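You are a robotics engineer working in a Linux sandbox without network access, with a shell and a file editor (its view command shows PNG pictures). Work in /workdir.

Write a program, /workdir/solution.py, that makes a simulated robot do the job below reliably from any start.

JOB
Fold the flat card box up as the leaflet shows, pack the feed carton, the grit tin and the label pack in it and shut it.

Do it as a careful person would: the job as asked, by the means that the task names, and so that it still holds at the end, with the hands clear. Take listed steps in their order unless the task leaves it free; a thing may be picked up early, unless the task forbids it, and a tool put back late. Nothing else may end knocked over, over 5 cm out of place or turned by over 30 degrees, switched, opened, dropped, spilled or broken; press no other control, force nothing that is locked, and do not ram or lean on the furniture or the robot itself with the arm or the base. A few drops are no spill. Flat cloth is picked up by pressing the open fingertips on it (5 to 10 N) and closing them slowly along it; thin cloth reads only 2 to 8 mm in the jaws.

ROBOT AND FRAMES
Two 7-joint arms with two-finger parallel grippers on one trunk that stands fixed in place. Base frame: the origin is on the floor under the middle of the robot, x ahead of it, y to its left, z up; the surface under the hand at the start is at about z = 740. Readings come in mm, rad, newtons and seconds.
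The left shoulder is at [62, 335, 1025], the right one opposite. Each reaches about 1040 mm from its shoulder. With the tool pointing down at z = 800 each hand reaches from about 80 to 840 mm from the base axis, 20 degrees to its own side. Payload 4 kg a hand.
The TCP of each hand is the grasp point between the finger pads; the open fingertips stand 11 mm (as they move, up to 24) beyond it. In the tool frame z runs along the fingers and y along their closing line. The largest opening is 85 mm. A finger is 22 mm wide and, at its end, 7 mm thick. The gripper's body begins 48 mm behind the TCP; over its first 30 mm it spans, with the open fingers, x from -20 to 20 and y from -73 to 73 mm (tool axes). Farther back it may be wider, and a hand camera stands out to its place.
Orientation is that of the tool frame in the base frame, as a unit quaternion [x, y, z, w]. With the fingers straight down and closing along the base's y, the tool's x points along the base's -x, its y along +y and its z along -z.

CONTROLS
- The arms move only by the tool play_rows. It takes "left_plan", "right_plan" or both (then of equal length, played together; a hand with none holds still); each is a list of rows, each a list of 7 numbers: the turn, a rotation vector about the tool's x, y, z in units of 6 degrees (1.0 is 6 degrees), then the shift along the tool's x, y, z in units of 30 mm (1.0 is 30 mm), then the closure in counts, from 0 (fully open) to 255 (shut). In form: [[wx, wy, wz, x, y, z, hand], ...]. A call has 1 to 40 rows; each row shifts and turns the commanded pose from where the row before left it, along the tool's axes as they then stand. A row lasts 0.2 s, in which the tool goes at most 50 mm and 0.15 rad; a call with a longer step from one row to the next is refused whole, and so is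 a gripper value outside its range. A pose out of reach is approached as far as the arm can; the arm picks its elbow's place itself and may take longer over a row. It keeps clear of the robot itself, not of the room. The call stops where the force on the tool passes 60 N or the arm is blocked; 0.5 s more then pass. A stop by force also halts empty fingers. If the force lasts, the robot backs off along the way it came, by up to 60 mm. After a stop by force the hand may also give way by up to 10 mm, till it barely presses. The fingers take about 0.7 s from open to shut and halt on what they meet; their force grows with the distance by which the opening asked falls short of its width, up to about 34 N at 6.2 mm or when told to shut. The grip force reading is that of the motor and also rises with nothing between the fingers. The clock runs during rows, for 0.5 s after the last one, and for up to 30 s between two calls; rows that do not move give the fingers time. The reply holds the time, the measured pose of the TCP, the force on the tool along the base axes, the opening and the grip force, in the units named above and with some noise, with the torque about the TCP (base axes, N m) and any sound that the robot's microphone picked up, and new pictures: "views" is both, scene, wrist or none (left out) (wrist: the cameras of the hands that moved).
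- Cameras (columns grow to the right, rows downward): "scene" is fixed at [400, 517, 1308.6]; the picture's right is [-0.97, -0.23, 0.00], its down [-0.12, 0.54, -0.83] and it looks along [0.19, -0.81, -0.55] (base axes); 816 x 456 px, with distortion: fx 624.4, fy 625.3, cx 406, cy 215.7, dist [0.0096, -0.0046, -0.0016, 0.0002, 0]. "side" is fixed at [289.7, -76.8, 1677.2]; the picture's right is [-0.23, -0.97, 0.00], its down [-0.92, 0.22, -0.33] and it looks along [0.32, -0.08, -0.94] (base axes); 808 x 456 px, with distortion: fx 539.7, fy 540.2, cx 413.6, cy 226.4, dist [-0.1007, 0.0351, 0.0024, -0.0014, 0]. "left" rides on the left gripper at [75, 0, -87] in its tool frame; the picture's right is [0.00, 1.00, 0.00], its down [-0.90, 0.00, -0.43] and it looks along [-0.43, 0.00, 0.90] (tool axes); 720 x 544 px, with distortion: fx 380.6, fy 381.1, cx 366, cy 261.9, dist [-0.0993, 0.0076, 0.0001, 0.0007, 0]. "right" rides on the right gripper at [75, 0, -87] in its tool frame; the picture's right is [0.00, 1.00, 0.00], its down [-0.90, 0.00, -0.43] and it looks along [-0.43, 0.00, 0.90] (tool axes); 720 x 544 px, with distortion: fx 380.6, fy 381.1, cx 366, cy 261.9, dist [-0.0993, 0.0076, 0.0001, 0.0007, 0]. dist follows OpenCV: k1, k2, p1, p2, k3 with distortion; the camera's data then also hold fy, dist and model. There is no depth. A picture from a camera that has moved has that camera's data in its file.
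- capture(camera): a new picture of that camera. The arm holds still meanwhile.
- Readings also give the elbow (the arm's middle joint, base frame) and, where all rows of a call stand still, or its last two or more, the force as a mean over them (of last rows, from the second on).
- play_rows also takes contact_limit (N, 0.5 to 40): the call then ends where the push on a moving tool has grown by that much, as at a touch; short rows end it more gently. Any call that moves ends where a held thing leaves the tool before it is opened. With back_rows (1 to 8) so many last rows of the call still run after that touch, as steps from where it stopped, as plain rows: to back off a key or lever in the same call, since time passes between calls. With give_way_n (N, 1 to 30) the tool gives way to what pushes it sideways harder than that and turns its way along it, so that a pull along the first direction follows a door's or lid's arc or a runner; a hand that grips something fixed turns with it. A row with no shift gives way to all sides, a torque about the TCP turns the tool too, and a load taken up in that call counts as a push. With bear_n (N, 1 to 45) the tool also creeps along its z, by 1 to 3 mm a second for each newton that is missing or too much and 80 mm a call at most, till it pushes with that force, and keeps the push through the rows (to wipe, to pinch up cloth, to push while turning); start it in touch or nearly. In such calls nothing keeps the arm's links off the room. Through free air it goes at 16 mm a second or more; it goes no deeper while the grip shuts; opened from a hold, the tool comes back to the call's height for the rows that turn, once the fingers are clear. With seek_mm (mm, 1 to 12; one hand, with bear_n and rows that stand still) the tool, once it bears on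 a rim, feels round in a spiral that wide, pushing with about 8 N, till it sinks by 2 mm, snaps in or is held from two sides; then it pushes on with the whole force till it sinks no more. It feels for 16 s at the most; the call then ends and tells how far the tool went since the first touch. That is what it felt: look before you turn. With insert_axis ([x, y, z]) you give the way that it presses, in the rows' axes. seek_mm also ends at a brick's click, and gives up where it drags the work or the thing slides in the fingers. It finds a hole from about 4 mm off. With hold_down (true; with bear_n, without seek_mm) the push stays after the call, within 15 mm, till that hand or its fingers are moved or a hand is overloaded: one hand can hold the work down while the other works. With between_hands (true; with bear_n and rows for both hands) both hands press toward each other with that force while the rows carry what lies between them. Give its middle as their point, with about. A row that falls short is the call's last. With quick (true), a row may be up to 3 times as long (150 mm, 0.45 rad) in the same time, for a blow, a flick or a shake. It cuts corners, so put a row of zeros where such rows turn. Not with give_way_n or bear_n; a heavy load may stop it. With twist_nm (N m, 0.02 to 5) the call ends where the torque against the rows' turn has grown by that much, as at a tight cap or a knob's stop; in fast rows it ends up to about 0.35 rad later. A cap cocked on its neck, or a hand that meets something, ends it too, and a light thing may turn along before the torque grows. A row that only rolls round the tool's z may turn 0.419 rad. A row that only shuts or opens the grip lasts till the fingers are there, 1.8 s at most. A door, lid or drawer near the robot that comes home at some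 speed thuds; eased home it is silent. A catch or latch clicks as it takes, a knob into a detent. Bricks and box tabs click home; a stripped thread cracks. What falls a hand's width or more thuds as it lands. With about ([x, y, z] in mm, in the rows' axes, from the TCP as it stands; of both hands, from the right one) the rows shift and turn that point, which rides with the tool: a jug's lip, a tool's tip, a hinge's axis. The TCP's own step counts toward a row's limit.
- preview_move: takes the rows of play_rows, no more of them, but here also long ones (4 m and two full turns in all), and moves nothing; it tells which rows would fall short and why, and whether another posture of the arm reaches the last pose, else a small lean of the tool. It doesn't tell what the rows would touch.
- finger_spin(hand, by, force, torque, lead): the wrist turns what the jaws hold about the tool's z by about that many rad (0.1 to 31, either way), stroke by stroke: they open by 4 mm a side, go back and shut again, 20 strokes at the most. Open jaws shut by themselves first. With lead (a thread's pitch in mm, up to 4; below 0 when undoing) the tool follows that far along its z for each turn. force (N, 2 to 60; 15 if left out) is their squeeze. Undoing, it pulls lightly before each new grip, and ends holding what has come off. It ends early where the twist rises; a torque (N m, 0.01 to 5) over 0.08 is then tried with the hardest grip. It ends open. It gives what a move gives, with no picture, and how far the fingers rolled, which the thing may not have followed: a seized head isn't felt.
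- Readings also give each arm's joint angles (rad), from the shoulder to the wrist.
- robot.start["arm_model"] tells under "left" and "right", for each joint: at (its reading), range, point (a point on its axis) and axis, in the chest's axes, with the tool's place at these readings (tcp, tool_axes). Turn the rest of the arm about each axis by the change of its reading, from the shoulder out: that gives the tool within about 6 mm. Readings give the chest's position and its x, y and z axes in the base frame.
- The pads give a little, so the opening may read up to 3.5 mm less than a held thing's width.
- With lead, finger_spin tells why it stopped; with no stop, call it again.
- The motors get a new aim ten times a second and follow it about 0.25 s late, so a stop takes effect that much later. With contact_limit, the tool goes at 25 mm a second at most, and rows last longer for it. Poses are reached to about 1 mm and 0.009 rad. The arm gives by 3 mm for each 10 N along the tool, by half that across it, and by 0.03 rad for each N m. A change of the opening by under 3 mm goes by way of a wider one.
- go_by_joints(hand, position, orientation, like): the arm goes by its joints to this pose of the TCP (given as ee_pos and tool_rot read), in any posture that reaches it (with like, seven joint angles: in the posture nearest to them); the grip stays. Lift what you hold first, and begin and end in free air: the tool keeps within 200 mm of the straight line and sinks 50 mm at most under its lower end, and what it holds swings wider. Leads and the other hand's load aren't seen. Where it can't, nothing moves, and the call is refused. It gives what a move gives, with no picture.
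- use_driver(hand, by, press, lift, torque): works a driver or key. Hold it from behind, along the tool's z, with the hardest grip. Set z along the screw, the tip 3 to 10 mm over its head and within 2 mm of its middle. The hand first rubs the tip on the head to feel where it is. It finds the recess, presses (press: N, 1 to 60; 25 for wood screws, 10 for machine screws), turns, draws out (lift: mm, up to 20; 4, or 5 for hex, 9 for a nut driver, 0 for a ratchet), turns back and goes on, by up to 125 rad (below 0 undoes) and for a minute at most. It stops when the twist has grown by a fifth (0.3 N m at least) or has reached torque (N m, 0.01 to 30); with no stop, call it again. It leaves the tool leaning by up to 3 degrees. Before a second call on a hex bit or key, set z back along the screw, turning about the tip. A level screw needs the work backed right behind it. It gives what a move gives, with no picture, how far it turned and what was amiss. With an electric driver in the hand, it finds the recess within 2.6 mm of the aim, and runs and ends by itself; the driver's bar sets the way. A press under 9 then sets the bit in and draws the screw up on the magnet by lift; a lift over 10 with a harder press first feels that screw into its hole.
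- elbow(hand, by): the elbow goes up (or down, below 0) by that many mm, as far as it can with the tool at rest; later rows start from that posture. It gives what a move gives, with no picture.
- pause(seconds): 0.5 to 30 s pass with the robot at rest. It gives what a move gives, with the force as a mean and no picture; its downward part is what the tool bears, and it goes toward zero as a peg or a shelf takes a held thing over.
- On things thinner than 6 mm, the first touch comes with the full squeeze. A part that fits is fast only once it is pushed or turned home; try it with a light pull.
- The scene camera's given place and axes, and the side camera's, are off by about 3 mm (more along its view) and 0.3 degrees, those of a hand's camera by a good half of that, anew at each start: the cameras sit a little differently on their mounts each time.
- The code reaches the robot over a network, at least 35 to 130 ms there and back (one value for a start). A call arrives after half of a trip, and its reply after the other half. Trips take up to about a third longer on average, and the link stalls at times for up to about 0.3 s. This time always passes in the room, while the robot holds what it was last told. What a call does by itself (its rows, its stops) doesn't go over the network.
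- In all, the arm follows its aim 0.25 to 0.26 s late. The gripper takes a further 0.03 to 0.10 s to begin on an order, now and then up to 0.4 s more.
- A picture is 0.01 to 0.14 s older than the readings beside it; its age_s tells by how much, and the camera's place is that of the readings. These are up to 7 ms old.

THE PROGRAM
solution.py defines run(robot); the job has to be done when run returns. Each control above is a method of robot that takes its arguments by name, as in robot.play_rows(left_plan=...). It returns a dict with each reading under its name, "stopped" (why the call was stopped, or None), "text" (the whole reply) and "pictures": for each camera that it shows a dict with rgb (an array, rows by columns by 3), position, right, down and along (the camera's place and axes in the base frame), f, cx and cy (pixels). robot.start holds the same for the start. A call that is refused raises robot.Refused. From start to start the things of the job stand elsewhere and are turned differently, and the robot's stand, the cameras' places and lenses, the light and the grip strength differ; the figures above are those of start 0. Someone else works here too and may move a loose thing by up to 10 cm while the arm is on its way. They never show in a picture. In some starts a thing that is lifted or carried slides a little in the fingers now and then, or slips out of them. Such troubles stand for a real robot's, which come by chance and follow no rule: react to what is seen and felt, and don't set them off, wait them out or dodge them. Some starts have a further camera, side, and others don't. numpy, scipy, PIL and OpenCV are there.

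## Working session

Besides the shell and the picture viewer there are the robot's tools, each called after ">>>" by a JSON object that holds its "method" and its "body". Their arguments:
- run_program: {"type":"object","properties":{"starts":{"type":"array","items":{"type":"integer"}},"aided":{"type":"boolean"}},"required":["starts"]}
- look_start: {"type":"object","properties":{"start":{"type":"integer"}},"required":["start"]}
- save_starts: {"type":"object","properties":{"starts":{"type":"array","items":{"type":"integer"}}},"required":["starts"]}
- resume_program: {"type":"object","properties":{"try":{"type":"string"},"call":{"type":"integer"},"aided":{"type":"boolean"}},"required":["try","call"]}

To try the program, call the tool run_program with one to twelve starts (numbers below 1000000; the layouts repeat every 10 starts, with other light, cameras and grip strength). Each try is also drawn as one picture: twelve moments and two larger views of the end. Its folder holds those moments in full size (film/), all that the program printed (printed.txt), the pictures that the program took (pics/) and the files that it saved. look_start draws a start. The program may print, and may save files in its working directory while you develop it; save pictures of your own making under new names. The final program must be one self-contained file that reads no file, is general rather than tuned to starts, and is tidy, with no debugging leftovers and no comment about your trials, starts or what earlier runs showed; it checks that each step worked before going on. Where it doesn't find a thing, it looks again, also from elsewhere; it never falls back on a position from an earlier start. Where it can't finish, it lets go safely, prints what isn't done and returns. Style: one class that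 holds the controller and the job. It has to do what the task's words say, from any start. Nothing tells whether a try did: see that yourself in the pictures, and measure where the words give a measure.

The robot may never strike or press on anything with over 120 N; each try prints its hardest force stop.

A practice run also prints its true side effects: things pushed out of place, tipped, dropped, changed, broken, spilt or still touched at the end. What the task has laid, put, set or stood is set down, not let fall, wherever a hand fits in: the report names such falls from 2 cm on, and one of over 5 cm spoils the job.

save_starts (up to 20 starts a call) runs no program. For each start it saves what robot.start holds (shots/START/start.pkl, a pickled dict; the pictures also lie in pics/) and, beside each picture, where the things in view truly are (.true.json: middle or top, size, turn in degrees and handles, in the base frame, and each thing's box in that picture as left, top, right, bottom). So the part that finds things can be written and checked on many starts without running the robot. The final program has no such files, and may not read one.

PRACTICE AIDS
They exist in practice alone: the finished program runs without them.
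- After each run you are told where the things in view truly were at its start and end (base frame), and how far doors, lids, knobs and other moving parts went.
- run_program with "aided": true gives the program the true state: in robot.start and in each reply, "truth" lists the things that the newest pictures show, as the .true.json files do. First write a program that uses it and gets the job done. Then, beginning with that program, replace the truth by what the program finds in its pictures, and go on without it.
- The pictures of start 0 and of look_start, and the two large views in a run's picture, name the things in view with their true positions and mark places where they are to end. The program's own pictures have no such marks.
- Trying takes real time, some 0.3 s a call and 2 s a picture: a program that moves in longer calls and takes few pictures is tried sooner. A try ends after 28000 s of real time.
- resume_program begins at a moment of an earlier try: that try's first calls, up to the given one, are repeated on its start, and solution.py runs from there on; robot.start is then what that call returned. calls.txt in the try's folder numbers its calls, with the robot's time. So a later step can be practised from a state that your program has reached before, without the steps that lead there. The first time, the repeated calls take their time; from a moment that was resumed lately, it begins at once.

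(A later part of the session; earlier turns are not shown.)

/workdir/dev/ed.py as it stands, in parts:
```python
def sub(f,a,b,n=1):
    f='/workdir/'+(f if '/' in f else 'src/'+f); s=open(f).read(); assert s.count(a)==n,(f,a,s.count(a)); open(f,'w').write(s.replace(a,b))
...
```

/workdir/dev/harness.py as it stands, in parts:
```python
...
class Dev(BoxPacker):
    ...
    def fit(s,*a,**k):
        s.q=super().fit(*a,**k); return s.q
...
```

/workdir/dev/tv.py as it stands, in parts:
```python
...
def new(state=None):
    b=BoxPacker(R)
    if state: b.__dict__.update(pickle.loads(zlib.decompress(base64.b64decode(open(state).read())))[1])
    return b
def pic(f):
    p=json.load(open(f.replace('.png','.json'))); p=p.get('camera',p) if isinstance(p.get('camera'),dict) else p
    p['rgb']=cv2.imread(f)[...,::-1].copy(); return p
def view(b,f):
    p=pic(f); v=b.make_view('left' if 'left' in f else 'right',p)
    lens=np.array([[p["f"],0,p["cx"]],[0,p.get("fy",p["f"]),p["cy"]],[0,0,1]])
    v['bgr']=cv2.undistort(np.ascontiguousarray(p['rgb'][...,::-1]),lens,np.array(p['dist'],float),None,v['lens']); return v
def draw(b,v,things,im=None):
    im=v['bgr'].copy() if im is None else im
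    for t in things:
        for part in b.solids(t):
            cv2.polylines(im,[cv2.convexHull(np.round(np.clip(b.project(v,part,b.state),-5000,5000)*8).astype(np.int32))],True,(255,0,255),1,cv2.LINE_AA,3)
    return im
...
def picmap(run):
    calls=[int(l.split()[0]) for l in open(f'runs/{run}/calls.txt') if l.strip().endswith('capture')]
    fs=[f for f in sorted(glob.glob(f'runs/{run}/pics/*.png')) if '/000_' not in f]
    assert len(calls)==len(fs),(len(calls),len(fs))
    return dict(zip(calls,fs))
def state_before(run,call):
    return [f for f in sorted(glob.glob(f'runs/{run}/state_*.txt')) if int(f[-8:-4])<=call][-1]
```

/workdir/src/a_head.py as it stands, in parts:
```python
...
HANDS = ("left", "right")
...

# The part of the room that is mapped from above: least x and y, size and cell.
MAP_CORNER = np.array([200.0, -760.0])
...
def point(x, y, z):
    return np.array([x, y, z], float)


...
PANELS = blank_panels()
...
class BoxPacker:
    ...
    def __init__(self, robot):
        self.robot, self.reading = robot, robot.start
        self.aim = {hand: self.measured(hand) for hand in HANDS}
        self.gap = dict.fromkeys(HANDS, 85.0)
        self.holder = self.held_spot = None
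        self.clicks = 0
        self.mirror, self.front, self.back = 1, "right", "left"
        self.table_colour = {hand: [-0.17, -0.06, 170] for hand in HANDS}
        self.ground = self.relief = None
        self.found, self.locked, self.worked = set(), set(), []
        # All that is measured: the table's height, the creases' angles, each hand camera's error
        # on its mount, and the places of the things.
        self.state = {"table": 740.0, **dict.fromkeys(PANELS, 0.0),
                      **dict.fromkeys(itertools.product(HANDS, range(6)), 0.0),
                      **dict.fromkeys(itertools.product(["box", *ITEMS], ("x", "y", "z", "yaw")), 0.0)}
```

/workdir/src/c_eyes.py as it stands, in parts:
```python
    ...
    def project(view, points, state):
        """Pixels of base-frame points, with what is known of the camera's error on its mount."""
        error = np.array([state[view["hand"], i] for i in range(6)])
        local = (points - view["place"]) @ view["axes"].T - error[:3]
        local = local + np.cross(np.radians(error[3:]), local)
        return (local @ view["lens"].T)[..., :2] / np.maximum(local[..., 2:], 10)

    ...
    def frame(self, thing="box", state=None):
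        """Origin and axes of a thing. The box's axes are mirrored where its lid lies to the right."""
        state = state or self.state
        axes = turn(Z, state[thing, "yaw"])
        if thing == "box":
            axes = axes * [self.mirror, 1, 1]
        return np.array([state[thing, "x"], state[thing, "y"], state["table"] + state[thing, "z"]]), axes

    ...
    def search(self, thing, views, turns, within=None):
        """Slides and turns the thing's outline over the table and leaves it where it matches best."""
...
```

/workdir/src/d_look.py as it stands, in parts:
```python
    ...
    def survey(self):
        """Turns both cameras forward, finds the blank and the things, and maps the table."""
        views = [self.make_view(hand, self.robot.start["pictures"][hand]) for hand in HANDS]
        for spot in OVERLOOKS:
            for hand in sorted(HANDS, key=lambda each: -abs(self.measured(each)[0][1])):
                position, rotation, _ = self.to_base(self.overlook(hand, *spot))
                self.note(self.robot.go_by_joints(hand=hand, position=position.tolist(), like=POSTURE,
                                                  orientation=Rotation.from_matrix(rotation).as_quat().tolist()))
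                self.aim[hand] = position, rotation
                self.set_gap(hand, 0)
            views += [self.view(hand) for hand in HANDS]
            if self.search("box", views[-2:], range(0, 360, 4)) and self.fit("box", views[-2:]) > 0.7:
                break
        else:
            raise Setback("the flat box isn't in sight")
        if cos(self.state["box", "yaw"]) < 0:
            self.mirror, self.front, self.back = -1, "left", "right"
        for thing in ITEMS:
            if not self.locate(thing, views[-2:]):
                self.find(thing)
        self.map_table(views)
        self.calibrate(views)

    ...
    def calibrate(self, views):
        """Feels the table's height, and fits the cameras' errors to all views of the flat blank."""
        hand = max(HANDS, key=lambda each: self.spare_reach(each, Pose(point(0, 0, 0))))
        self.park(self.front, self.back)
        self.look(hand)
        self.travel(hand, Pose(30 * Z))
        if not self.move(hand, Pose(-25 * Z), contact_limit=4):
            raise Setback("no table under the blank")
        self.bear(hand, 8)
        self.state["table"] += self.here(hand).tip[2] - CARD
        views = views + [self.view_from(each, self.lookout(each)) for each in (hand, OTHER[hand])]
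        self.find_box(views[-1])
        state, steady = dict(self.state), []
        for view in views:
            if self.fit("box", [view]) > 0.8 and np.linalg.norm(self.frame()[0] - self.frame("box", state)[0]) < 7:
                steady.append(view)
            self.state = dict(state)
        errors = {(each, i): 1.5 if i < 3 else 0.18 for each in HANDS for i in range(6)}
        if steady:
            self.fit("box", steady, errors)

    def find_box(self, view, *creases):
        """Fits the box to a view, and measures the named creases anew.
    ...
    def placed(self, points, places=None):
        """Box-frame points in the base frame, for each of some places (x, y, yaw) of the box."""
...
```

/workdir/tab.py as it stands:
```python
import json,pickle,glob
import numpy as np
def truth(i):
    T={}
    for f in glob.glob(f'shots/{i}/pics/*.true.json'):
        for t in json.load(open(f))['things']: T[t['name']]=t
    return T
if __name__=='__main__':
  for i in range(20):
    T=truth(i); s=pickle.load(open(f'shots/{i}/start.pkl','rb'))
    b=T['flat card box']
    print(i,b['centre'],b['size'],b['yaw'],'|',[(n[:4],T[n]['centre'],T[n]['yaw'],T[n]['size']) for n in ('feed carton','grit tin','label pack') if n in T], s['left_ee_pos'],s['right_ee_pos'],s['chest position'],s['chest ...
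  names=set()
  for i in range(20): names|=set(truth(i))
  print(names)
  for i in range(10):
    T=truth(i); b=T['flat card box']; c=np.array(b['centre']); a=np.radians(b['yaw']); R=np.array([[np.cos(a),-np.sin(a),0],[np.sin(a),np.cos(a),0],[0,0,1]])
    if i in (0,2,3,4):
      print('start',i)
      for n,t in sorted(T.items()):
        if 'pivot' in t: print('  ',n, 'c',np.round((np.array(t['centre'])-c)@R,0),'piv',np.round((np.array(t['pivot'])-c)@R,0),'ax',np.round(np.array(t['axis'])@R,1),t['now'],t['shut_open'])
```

View /workdir/pics/m.png

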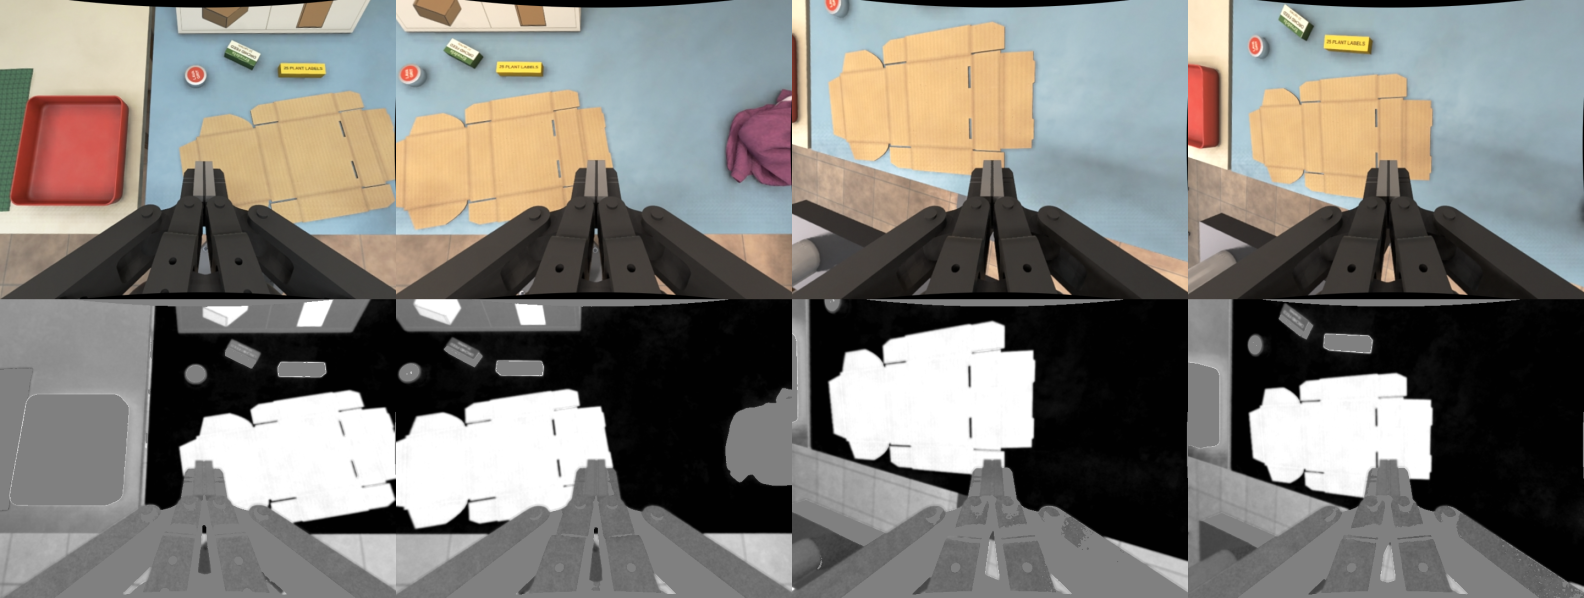

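```bash
cd /workdir; cat > /tmp/a.py <<'E'
exec(open('dev/tv.py').read())
pm=picmap('055_start21')
b=new(); V=[view(b,pm[c]) for c in list(pm)[:5]]
b.state.update({('box','x'):533,('box','y'):-49,('box','yaw'):9}); s0=dict(b.state)
for v in V:
    b.state=dict(s0); q=b.fit('box',[v]); p=[b.state['box',k] for k in('x','y','yaw')]
    b.state=dict(s0); q2=b.fit('box',[v],{'table':10}); print(v['hand'],round(q,2),np.array(p),'| table free',round(q2,2),round(b.state['table'],1))
b.state=dict(s0)
ims=[draw(b,v,['box']) for v in V[:3]]
errors = {(each, i): 3 if i < 3 else 0.4 for each in HANDS for i in range(6)}
print(b.fit('box',V,errors),[np.array([b.state[h,i]*(1 if i<3 else 10) for i in range(6)]) for h in HANDS],b.frame()[0])
print([round(b.fit('box',[v]),2) for v in V])
cv2.imwrite('pics/m.png',np.hstack(ims[1:]))
for c in list(pm)[:3]:
    p=pic(pm[c]); print({k:p[k] for k in p if k!='rgb'})
E
python3 /tmp/a.py; grep -h " cal " runs/05[345]_start*/log.txt | cut -c1-150
```

```text
left 1.0 [534.4 -51.2   9. ] | table free 1.0 742.4
right 0.73 [537.9 -43.2   9.6] | table free 0.99 746.4
right 0.53 [539.5 -48.6   9.1] | table free 1.0 746.0
right 0.65 [538.1 -48.7   9.2] | table free 1.0 745.9
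right 0.68 [539.5 -48.2   9.1] | table free 1.0 746.7
0.9979818365287588 [array([1. , 0.6, 1.5, 1.5, 1.4, 1.7]), array([ 1.6,  1. ,  5.5,  2.7, -0.5,  0.2])] [533.6 -50.5 740. ]
[1.0, 0.99, 1.0, 1.0, 1.0]
{'position': [479.2, 200.2, 1145.5], 'right': [-0.001, -1.0, -0.0022], 'down': [-0.9827, 0.0014, -0.185], 'along': [0.185, 0.002, -0.9827], 'f': 380.6, 'cx': 366.0, 'cy': 261.9, 'fy': 381.1, 'dist': [-0.0993, 0.0076, 0.0001, 0.0007, 0], 'model': 'radial', 'age_s': 0.051}
{'position': [479.6, -201.1, 1145.5], 'right': [0.0004, -1.0, -0.002], 'down': [-0.9828, -0.0, -0.1844], 'along': [0.1844, 0.002, -0.9828], 'f': 380.6, 'cx': 366.0, 'cy': 261.9, 'fy': 381.1, 'dist': [-0.0993, 0.0076, 0.0001, 0.0007, 0], 'model': 'radial', 'age_s': 0.049}
{'position': [535.4, -263.1, 1057.9], 'right': [0.1487, -0.9385, -0.3117], 'down': [-0.9762, -0.1896, 0.1054], 'along': [-0.158, 0.2886, -0.9443], 'f': 380.6, 'cx': 366.0, 'cy': 261.9, 'fy': 381.1, 'dist': [-0.0993, 0.0076, 0.0001, 0.0007, 0], 'model': 'radial', 'age_s': 0.035}
16 cal 740.0834552392881 [array([ 0.6, -0.2,  2.5,  0.3, -0.2,  1.1]), array([-1.7,  0.5,  0.2,  1. ,  1. ,  3.4])]
16 cal 740.0836914575405 [array([ 2.6,  0.6, -1.3,  0.7, -1.4, -0.9]), array([ 0.7, -0.1, -0.9,  1. ,  0.6, -1. ])]
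17 cal 739.9841636552735 [array([ 1.6, -0.8,  1. ,  0.9,  2.2,  1.3]), array([ 0.4, -1.1,  0.2,  0.8, -0.3,  0.8])]
16 cal 740.0840228790483 [array([ 1.4,  0.1,  1.4,  0.6, -1.5, -2.1]), array([-1.4,  1.4,  0.3,  0.4, -0.4, -1.9])]
17 cal 740.0836911956757 [array([ 0.6,  0.1,  2.1,  0.4, -0.2, -2.7]), array([-1.6, -0.9,  1.9,  0.1,  0.3, -0.3])]
16 cal 740.083408100194 [array([ 2.6,  0.2,  3.4,  0.8, -0.1, -0.7]), array([ 0.4,  0.6, -1.9,  0.4, -1. ,  2. ])]
16 cal 740.3834555330152 [array([ 1.3,  1.9,  0.2,  2.8, -1. ,  0.7]), array([-0.8,  1. ,  0.5,  0.2, -0.5, -0.5])]
17 cal 739.9833137175865 [array([ 0.2,  0.2,  1.3,  0.7, -0.1, -1.5]), array([-0.2, -0.7,  4.3, -0.1,  0.2, -1.1])]
16 cal 740.0836915453655 [array([-1. , -0.9, -0.6, -0.8,  0.4, -0.8]), array([-0.2,  0.3,  2.4,  1.6, -1.4, -0.9])]
17 cal 740.3841637119259 [array([1.4, 0.2, 1.3, 0.4, 0.9, 1.4]), array([ 1.6, -0.4, -1.1, -0.5, -0.7,  2.1])]
16 cal 740.1836913065198 [array([ 2.7,  0.5, -1.3,  0.8, -1.3, -0.8]), array([ 0.6, -0.1, -0.9,  1.1,  0.6, -1.1])]
18 cal 739.9832664487125 [array([ 1.2,  0.2,  1.8,  0.3,  0.1, -2.8]), array([ 0.8, -0.1,  1.8, -0. , -0.2, -1.1])]
16 cal 740.083597064454 [array([ 0.4, -0.4,  3.4, -0.3, -1.2, -1. ]), array([ 0.3, -0.3, -2.1,  2. , -0.8, -0.8])]
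17 cal 740.1836439606873 [array([ 1.8, -2.7,  3.2, -1.7, -0.8,  0.4]), array([-0.8,  0. , -3.4,  0.9, -0.1, -0.5])]
16 cal 739.9832665125313 [array([-0.3, -0.5,  4. , -0.7, -0.6,  0.9]), array([ 1.6, -0.1, -4.7,  0.9, -2. , -1.3])]
15 cal 739.9832664587155 [array([ 0.9, -0.2, -1.4,  0.2,  0.5, -1.7]), array([ 0.5,  0.1,  0.8,  0.6, -1.1, -1.1])]
16 cal 740.0834555677725 [array([ 0.9, -0.7,  2.4,  0.8,  0.9,  0.9]), array([-0.4, -0.2, -2.3,  0.7,  1.6,  1.3])]
16 cal 740.1835970916553 [array([ 0.8,  0.3,  2.1,  0. , -1.5,  0.3]), array([-0.5,  0.9,  1.2, -0.3,  0.9,  1.7])]
16 cal 739.9834553773244 [array([ 1.7, -0.2,  3.8, -0.4, -0.7, -0.3]), array([-0.6, -0. , -0.8, -0.4,  0.7, -2.4])]
16 cal 740.0834554051872 [array([-0.1,  0.1,  1. ,  0.8, -0.3, -1.4]), array([-0.3, -0.8,  4.4, -0.1,  0. , -0.8])]
16 cal 740.0835968741533 [array([ 0.3,  0.8,  1.3,  2. ,  0.2, -0. ]), array([ 0.7, -0.7, -2.1, -0.2, -0.2, -1.2])]
86 cal 740.0 [array([0., 0., 0., 0., 0., 0.]), array([0., 0., 0., 0., 0., 0.])]
16 cal 740.1838331348944 [array([ 1.8,  0.9, -1.4,  0.6,  0.1, -1. ]), array([-0.8,  1.6,  1.2,  0.2, -0.3, -1.1])]
16 cal 740.1834556418133 [array([ 1. ,  0.6,  1. ,  1.3, -0.2,  1.1]), array([-1.7,  0.9,  1.1,  0.8, -2.4,  1.3])]
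17 cal 740.083455637081 [array([ 0.8,  0.4,  1.9,  1.3, -0.7, -1.7]), array([ 0.6,  0.4,  3.3,  1.1,  1.2, -0.6])]
15 cal 740.1832665192018 [array([ 1.5, -0.2,  2.1, -0.4, -0.9,  0.8]), array([ 0.9, -0.9,  0. , -0.2,  0.6, -0.4])]
16 cal 740.0838334978316 [array([-1.1,  0.4,  2.3,  1.6, -0.4,  0.7]), array([ 2. ,  0.3,  4.7, -0.6,  1.8, -0.2])]
17 cal 739.9833137175865 [array([-0.3, -0.6,  2.6,  0.5,  0.3, -2.6]), array([ 1.1, -0.7,  2.2, -0.4, -0.8, -2.2])]
16 cal 740.1838332429323 [array([-2. , -0.2, -1. ,  1. ,  1.3, -0.4]), array([ 1. ,  0.5,  0.9,  0.4, -1. , -1.3])]
16 cal 740.0835970795654 [array([-0.7,  1. , -0.4, -1.3, -3. ,  3. ]), array([ 0.4,  0.5, -2.3,  1.5, -0.6,  2.3])]
```

View /workdir/pics/m.png

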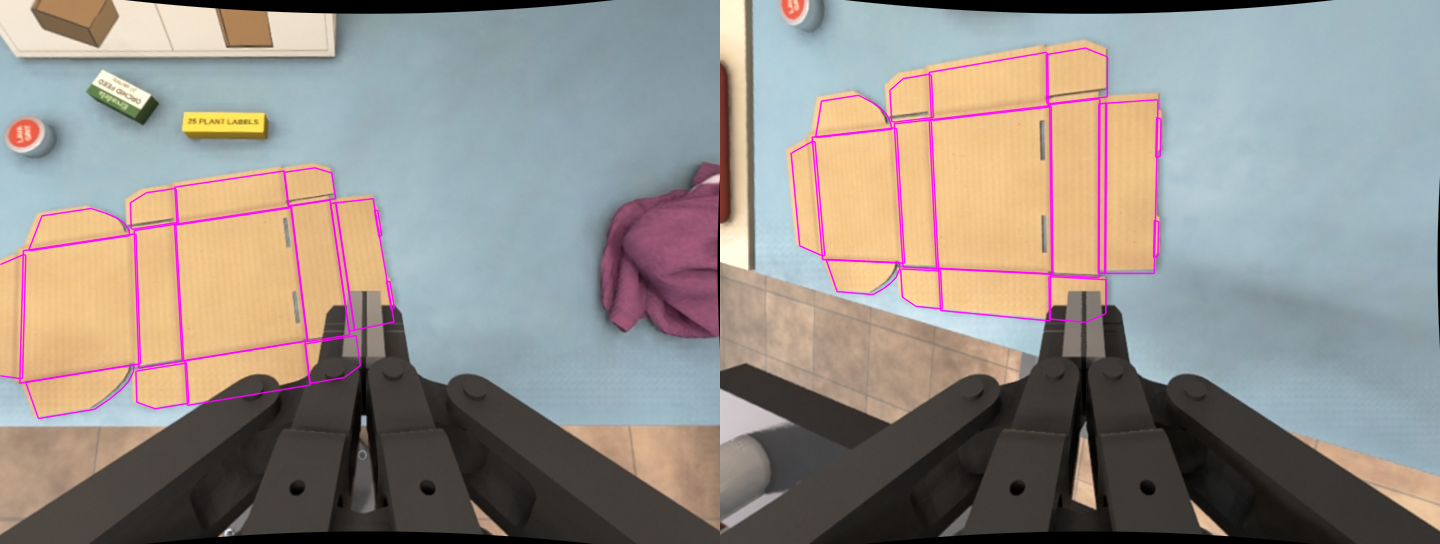

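```bash
cd /workdir; python3 - <<'E'
exec(open('dev/ed.py').read())
sub('a_head.py','''# The part of the room that is mapped''','''# By how much the hand cameras may be shifted (mm) and turned on their mounts.
MOUNT = {(hand, i): spread for hand in HANDS for i, spread in enumerate((1.5, 1.5, 3, 0.18, 0.18, 0.18))}

# The part of the room that is mapped''')
sub('a_head.py','''**dict.fromkeys(PANELS, 0.0),
                      **dict.fromkeys(itertools.product(HANDS, range(6)), 0.0),
''','''**dict.fromkeys([*PANELS, *MOUNT], 0.0),
''')
sub('d_look.py','''            if self.search("box", views[-2:], range(0, 360, 4)) and self.fit("box", views[-2:]) > 0.7:
                break
''','''            self.state.update(dict.fromkeys(MOUNT, 0.0))
            if self.search("box", views[-2:], range(0, 360, 4)) and self.fit("box", views[-2:], MOUNT) > 0.7:
                break
''')
sub('d_look.py','if self.fit("box", [view]) > 0.8 and','if self.fit("box", [view], MOUNT) > 0.8 and')
sub('d_look.py','''        errors = {(each, i): 1.5 if i < 3 else 0.18 for each in HANDS for i in range(6)}
        if steady:
            self.fit("box", steady, errors)
''','''        if steady:
            self.state.update(dict.fromkeys(MOUNT, 0.0))
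            self.fit("box", steady, MOUNT)
''')
E
cat > /tmp/a.py <<'E'
exec(open('dev/tv.py').read())
cases=[('055_start20',345,(69,18)),('055_start20',545,(107,-19)),('055_start24',215,(37,105)),('055_start24',339,(59,9)),('055_start26',303,(90,3)),('055_start28',262,(44,-10)),('055_start29',217,(39,-47)),('055_start25',336,(8,38))]
rows=[]
for run,call,xy in cases:
    pm=picmap(run); b=new(state_before(run,call)); ims=[]
    cs=[c for c in pm if c>call and ('left' in pm[c] or 'right' in pm[c])][:4]
    for c in cs:
        v=view(b,pm[c]); p=b.project(v,b.placed(point(*xy,20)[None]),b.state)[0]
        im=cv2.getRectSubPix(v['bgr'],(130,130),(float(p[0]),float(p[1]))); im=cv2.resize(im,None,fx=1.5,fy=1.5,interpolation=cv2.INTER_CUBIC)
        cv2.putText(im,f'{run[-2:]} {c}',(2,12),0,.45,(0,0,255),1); ims.append(im)
    rows.append(np.hstack(ims))
cv2.imwrite('pics/m.png',np.vstack([np.hstack(rows[i:i+2]) for i in range(0,8,2)]))
E
python3 /tmp/a.py
```

```text
(no output)
```

View /workdir/pics/m.png

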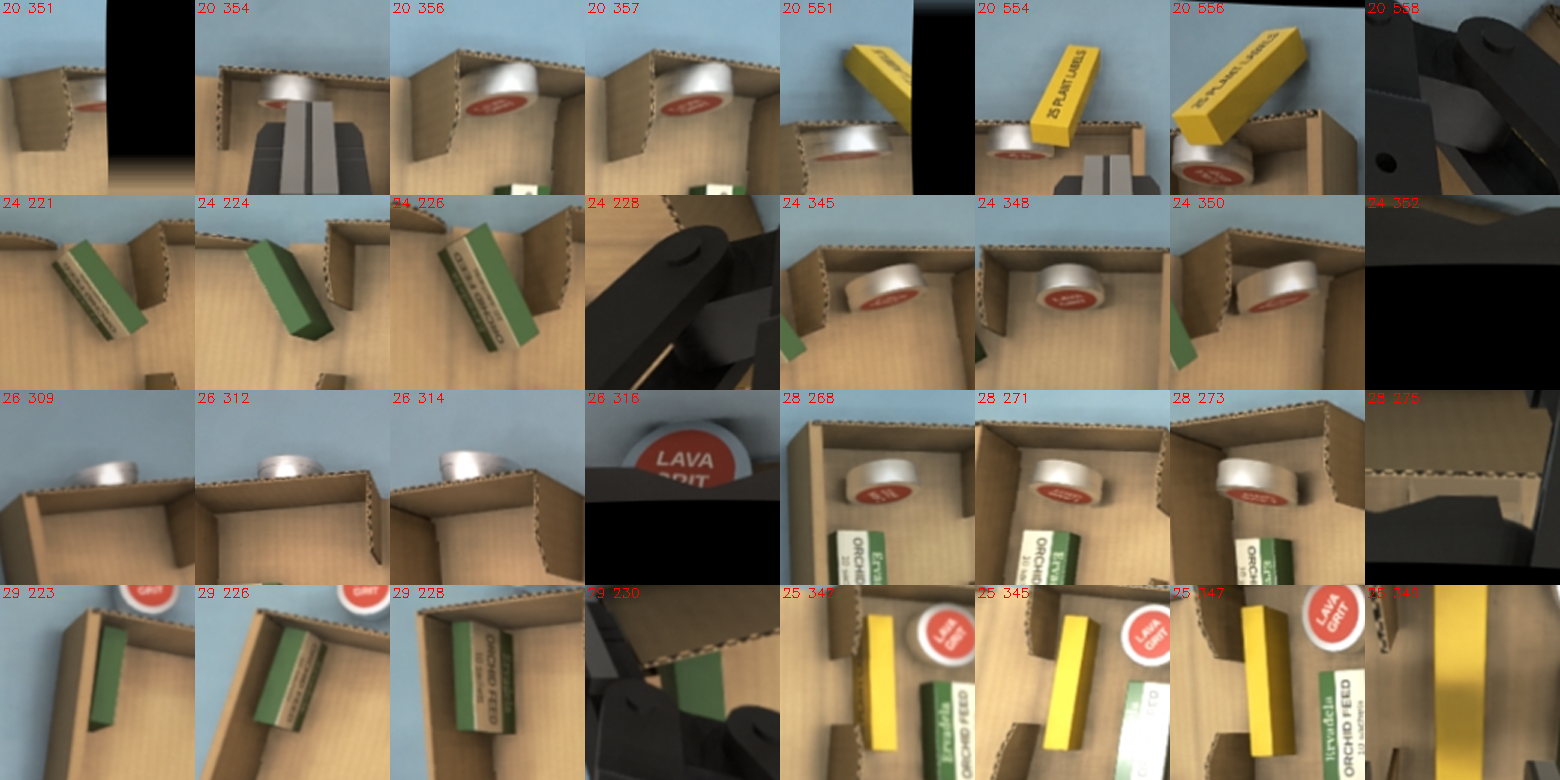

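```bash
cd /workdir; f(){ awk -v a=$2 -v b=$3 '$1>=a && $1<=b' runs/055_start$1/log.txt | cut -c1-190| grep -v "^[0-9]* look\|end \[\|travel\|retreat\|! stopped"; echo -------; }; f 24 462 472; f 25 266 305 | grep -v set_down; f 23 284 289; f 29 336 342; f 29 240 248
```

```text
464 locate feed carton False q0.45 [ 576.6   19.     0.  -147.9] ([553.0, 19.0, 761.0], 32.0, 90) [ 60.3 105.3   0. ]
464 locate grit tin False q0.53 [582.3 -79.6   0.   -0.1] ([574.0, -78.0, 767.0], -83.0, 83) [68.1  6.9  0. ]
464 locate label pack True q0.84 [ 597.9 -185.8    0.    10.9] ([598.0, -186.0, 749.0], -169.0, 0) [ 85.9 -98.9   0. ]
466 locate label pack False q-1.00 [514.  -85.1   3.   -1.2] ([598.0, -186.0, 749.0], -169.0, 0) [0. 0. 3.]
466 grasp None
466 place packing None
468 locate label pack True q0.66 [ 598.  -186.     0.    10.9] ([598.0, -186.0, 749.0], -169.0, 0) [ 86.2 -99.1   0. ]
468 grasp None
468 place packing None
469 locate label pack True q0.66 [ 598.1 -186.     0.    10.9] ([598.0, -186.0, 749.0], -169.0, 0) [ 86.3 -99.1   0. ]
469 grasp None
469 place packing None
470 locate label pack True q0.66 [ 598.1 -186.1    0.    11. ] ([598.0, -186.0, 749.0], -169.0, 0) [ 86.3 -99.2   0. ]
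470 grasp None
470 place packing None
471 locate label pack True q0.66 [ 598.1 -186.     0.    10.9] ([598.0, -186.0, 749.0], -169.0, 0) [ 86.3 -99.1   0. ]
471 grasp None
471 place packing None
472 locate label pack True q0.66 [ 598.1 -186.1    0.    10.9] ([598.0, -186.0, 749.0], -169.0, 0) [ 86.3 -99.2   0. ]
472 RETREAT <run_path>.Setback: no hand gets round it
-------
267 locate grit tin False q-1.00 [534.3 -69.4   3.   -5. ] ([658.0, 17.0, 749.0], -40.0, 0) [0. 0. 3.]
267 grasp Grasp(hand='left', spin=0, pitch=0, roll=0)
269 locate grit tin True q1.00 [657.4  16.5   0.    0.7] ([658.0, 17.0, 749.0], -40.0, 0) [115.1  96.4   0. ]
270   pick_up l tip[115.9  99.5  29.8] d[0.9 3.1 0.3] F[ 0.6 -0.  -0.2] g63.2
271   pick_up l tip[114.7  99.    1.8] d[-0.4  2.6  0.3] F[ 0.2 -0.3  0.5] g63.2
272   pick_up l tip[114.4  98.4   1.3] d[-0.6  1.9 -0.2] F[-0.2 -0.2 -0.1] g54.1
273   pick_up l tip[114.5  98.3  -0.2] d[-0.5  1.8  0.2] F[-0.5  0.1  0.4] g49.3
275         truth  fl[-0.3 -0.6  0.8] y0 t0 fe[-24.4 -22.8  11.8] y0 t0 gr[95.2 67.  70.8] y-35 t0 la[ 111.9 -180.5    8.8] y-76 t0
277         truth  fl[-0.3 -0.6  0.8] y0 t0 fe[-24.4 -22.8  11.8] y0 t0 gr[44.1 -2.7 71.8] y-40 t0 la[ 111.9 -180.5    8.8] y-76 t0
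278 inhand [-0.8 -0.8  0. ]
280         truth  fl[-0.3 -0.6  0.8] y0 t0 fe[-24.4 -22.8  11.8] y0 t0 gr[46.1 -2.6 39.8] y-40 t0 la[ 111.9 -180.5    8.8] y-76 t0
282         truth  fl[-0.3 -0.6  0.8] y0 t0 fe[-24.4 -22.8  11.8] y0 t0 gr[48.2 -3.4 11.8] y-40 t0 la[ 111.9 -180.5    8.8] y-76 t0
284         truth  fl[-0.3 -0.6  0.8] y0 t0 fe[-24.4 -22.8  11.8] y0 t0 gr[48.2 -3.4 11.8] y-40 t0 la[ 111.9 -180.5    8.8] y-76 t0
286   push_to_spot l tip[40.2 17.4 11.5] d[-2.9  1.4  1.5] F[0.7 0.9 0.1] g0.0
287   push_to_spot l tip[40.3 43.7 69.7] d[-2.8  1.7 -0.3] F[0.  0.9 0.2] g0.0
289 locate grit tin True q1.00 [582.1 -91.7   3.   -5. ] ([581.0, -91.0, 752.0], -44.0, 0) [ 49.6 -17.5   3. ]
289 RETREAT <run_path>.Setback: it doesn't lie at its spot
298 locate label pack True q1.00 [ 632.2 -259.4    0.   -80.6] ([630.0, -259.0, 749.0], -81.0, 0) [ 114.  -180.1    0. ]
300 locate grit tin True q1.00 [582.  -91.5   3.   -5. ] ([581.0, -91.0, 752.0], -44.0, 0) [ 49.5 -17.5   3. ]
300 grasp Grasp(hand='right', spin=90, pitch=0, roll=0)
302 locate grit tin True q1.00 [582.8 -91.4   3.   -5.1] ([581.0, -91.0, 752.0], -44.0, 0) [ 50.3 -17.3   3. ]
303   pick_up r tip[ 53.9 -16.4  38.4] d[3.3 0.9 5.9] F[3.5 0.1 8.3] g65.5
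304   pick_up r tip[ 49.6 -16.4  20.8] d[-0.6  0.9 16.3] F[-0.5 -0.7  1.1] g62.9
304 RETREAT <run_path>.Setback: the fingers came down on something
-------
285 locate grit tin True q1.00 [633.5  -1.9   0.   -0.8] ([635.0, -4.0, 749.0], 9.0, 0) [ 141.8 -118.5    0. ]
286   pick_up r tip[ 142.7 -118.7   30.5] d[ 0.8 -0.1  1. ] F[-0.7 -0.  -0.8] g63.3
287   pick_up r tip[ 142.3 -117.5    3.2] d[0.4 1.  1.7] F[ 0.2  0.5 -0.7] g63.3
288   pick_up r tip[ 143.  -118.4    2.3] d[1.1 0.2 0.8] F[ 0.2  0.1 -0.2] g53.9
289   pick_up r tip[ 142.9 -118.4    0.4] d[1.  0.1 0.8] F[-0.7  0.6  1.1] g43.1
289 RETREAT <run_path>.Setback: the jaws haven't got it
-------
336 locate grit tin False q-1.00 [533.4 -20.7   3.  -11.4] ([646.0, -38.0, 749.0], -89.0, 0) [0. 0. 3.]
336 grasp Grasp(hand='right', spin=345, pitch=0, roll=0)
338 locate grit tin True q1.00 [646.2 -37.6   0.    0.1] ([646.0, -38.0, 749.0], -89.0, 0) [114.   -5.7   0. ]
339   pick_up r tip[114.   -7.6  30.8] d[ 0.  -1.8  1.3] F[-0.2  0.   0.6] g63.1
340   pick_up r tip[114.8  -6.    1. ] d[ 0.8 -0.3 -0.5] F[ 0.5 -0.3 -1. ] g63.1
341   pick_up r tip[114.7  -5.    1.7] d[0.7 0.8 0.2] F[-0.5 -0.7  0. ] g53.7
342   pick_up r tip[114.7  -5.1   0. ] d[0.7 0.7 0.4] F[-0.4  0.7  1.2] g43.2
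342 RETREAT <run_path>.Setback: the jaws haven't got it
-------
241 locate feed carton True q0.64 [580.1  23.4   0.  -11.4] ([580.0, 12.0, 761.0], 167.0, 90) [ 37. -58.   0.]
241 grasp Grasp(hand='left', spin=0, pitch=0, roll=0)
244 locate feed carton False q0.46 [580.1  23.4   0.  -11.4] ([580.0, 12.0, 761.0], 167.0, 90) [ 37. -58.   0.]
245   pick_up l tip[ 39.8 -56.8  30.8] d[2.8 1.2 1.3] F[ 0.   0.7 -0.2] g48.4
246   pick_up l tip[ 38.7 -58.9   3.1] d[ 1.7 -0.9  1.6] F[-1.6 -0.4  3.3] g48.4
247   pick_up l tip[ 39.1 -56.9   3. ] d[2.1 1.  1.5] F[-0.2  0.7  3.4] g40.0
248   pick_up l tip[ 39.3 -58.5   3. ] d[ 2.2 -0.5  2.6] F[-0.2 -1.2  4.8] g29.6
248 RETREAT <run_path>.Setback: the jaws haven't got it
-------
```

```bash
cd /workdir; awk '$1>=66 && $1<=100' runs/055_start20/log.txt | cut -c1-170 | grep -v "travel\|retreat\|locate\|bear"; echo; awk '$1>=58 && $1<=70' runs/055_start26/log.txt | cut -c1-190; grep -h "('far side',)\|('near side',)" runs/05[45]_start*/log.txt | grep -o "side',).*" | awk '{print $1,$3,$(NF-1),$NF}' | grep "s=[78]" | awk '{printf "%s %s | ",$2,$NF}'
```

```text
67   overbend r tip[134.4  -9.   26.8] d[1.6 1.  0.1] F[-0.5 -1.2  0. ] g0.0 oF[-2.3 -0.5 35.4]
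69 look r ('far side',) True q0.96 [ 508.1 -279.9  383.7]  err 0.6 -1.3 yaw -0.3 ns=84/85 fs=84/83
69 end [ 508.1 -279.9  383.7]  err 0.6 -1.3 yaw -0.3 ns=84/85 fs=84/83
69 ===== folding the near front ear 184s
69 place front ears None
70 look r () True q0.96 [ 508.  -280.   383.7]  err 0.5 -1.3 yaw -0.3 ns=84/85 fs=84/83
72   fold_ear r tip[-115.7  -66.9   12.4] d[-0.2  1.6 -1.6] F[0.4 0.6 0.3] g65.9 oF[-1.4 -0.6 34.8]
73    ! stopped in row 13 (right hand): the force on the tool changed by as much as was asked; the commanded pose now lies on the row's line, as far along as the tool g
73   fold_ear r tip[-73.4 -62.8  16.3] d[-0.9 -4.1 -1.8] F[ 0.2 -1.1 -0.2] g53.8 oF[-0.7  1.1  2.5]
74   fold_ear r tip[-117.6  -68.3   13.9] d[-2.1  0.1 -0.1] F[-0.3 -0.7  0.7] g66.0 oF[0.8 0.8 2.8]
74 RETREAT <run_path>.Setback: it catches on the wall
84 place front ears None
85 look l () True q0.92 [ 508.5 -275.4  384.5]  err 1.2 -1.0 yaw 0.5 ns=84/85 nfe=0/36 fs=84/83
87   hold l tip[ 0.5 44.6  6.4] d[ 0.5 -0.5  0.5] F[ 0.  -0.4  0.3] g0.0
91 look r () True q0.91 [ 507.7 -276.4  384.4]  err 0.5 -0.7 yaw 0.4 ns=84/85 nfe=0/36 fs=84/83
93   fold_ear r tip[-114.6  -67.4   13.5] d[ 0.9  1.  -0.5] F[ 0.4  0.2 -0.6] g66.1 oF[-1.4  0.3 33. ]
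94   fold_ear r tip[-73.6 -58.2  17.1] d[-1.   0.6 -0.9] F[-0.6 -0.6  0.6] g53.9 oF[-1.8  0.5 32.3]
95   fold_ear r tip[-76.1 -43.7  16.9] d[-0.6  1.3 -0.8] F[ 0.8 -1.   0.1] g21.9 oF[-0.6  0.2 32.6]
96   fold_ear r tip[-83.5 -64.9  79.3] d[-0.1  1.  -1.2] F[-0.1  0.4 -0.4] g67.0 oF[-0.7  0.4 32. ]
98 look r ('near front ear',) True q1.00 [ 508.1 -276.2  384.3]  err 0.5 -1.6 yaw 0.3 ns=84/84 nfe=81/81 fs=84/83
98 end [ 508.1 -276.2  384.3]  err 0.5 -1.6 yaw 0.3 ns=84/84 nfe=81/81 fs=84/83
98 ===== folding the far front ear 251s
98 place front ears None
99 look r () True q1.00 [ 508.1 -276.2  384.3]  err 0.5 -1.5 yaw 0.3 ns=84/84 nfe=81/81 fs=84/83

58   lift_edge r tip[146.6 -45.    1.2] d[0.6 0.  1. ] F[-0.2  1.   2.7] g0.0 oF[-2.2  1.4 38.3]
59   lift_edge r tip[138.6 -44.4   3.5] d[6.1 0.7 3.3] F[12.8 -3.6 -0.3] g0.0 oF[-2.4  2.1 37.7]
60   lift_edge r tip[138.5 -44.3   4.1] d[8.  0.8 3.9] F[11.8 -2.3  0. ] g0.0 oF[-2.7  2.2 38. ]
61   lift_edge r tip[137.8 -43.6   5.5] d[10.   1.5  5.3] F[15.9 -3.8  0.6] g0.0 oF[-2.9  1.2 38.1]
62   lift_edge r tip[116.4 -43.2  41.5] d[5.  1.8 5.6] F[ 7.3 -0.6  4.8] g0.0 oF[-3.1  1.7 38.8]
63   lift_edge r tip[146.  -44.6  35. ] d[-1.   0.4 -0.9] F[-0.2 -0.7 -0.2] g0.0 oF[-3.6  1.5 37.7]
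64   travel r tip[148.   10.7  33.8] d[-0.   0.6  0.9] F[-0.   0.4  0.8] g0.0 oF[-3.7  1.6 37.4]
65   overbend r tip[63.3 10.1 27.3] d[3.2 0.  5.2] F[3.8 0.4 6.4] g0.0 oF[-4.8  1.2 38.7]
67   overbend r tip[131.8  11.   26. ] d[-1.1  0.9 -0.6] F[ 0.1  0.2 -0.7] g0.0 oF[-2.8  0.9 37.4]
68   travel r tip[-67.5 249.9 193.8] d[ 0.5 -0.1 -1.2] F[ 0.2  0.  -0.2] g0.0 oF[-2.5  0.6 37.5]
69 look r ('far side',) True q0.97 [556.2 -66.8 183.8]  err 2.1 2.0 yaw -0.2 ns=87/84 fs=81/82
69 RETREAT <run_path>.Setback: it stands at 81 degrees only
70   retreat r tip[-73.3 258.9 220.5] d[-0.3 -0.3 -0.3] F[0.5 0.2 0.3] g0.0
q1.00 ns=84/84 | q1.00 ns=84/84 | q1.00 fs=83/82 | q1.00 ns=87/84 | q1.00 ns=87/84 | q0.99 fs=84/84 | q0.93 ns=87/85 | q0.95 ns=87/85 | q0.95 fs=84/83 | q0.94 ns=84/85 | q0.93 ns=84/85 | q0.93 fs=87/84 | q0.94 ns=87/85 | q0.94 ns=87/85 | q0.95 fs=83/83 | q0.95 ns=87/84 | q0.95 ns=87/84 | q0.96 fs=83/83 | q0.93 ns=87/85 | q1.00 ns=87/85 | q1.00 fs=83/83 | q0.94 ns=87/85 | q0.92 ns=87/85 | q0.92 fs=83/83 | q0.94 ns=84/85 | q0.94 ns=84/85 | q0.94 fs=84/83 | q0.93 ns=87/86 | q0.94 ns=87/86 | q0.94 fs=83/83 | q0.95 ns=84/85 | q0.95 ns=84/85 | q0.96 fs=84/83 | q0.96 ns=84/85 | q0.95 ns=84/85 | q0.96 fs=84/83 | q0.93 ns=84/86 | q0.93 ns=84/86 | q0.92 fs=86/83 | q0.92 ns=87/86 | q0.94 ns=87/86 | q0.94 fs=84/83 | q0.93 ns=87/86 | q0.94 ns=87/86 | q0.94 fs=84/83 | q0.98 ns=87/84 | q0.95 ns=87/84 | q0.97 fs=81/82 | q0.97 fs=80/82 | q0.97 fs=82/84 | q0.92 ns=87/86 | q0.94 ns=87/86 | q0.95 fs=84/83 | q0.94 ns=84/85 | q0.93 ns=84/85 | q0.93 fs=84/82 | q0.94 ns=87/85 | q0.94 ns=87/85 | q0.92 fs=84/84 | 
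```

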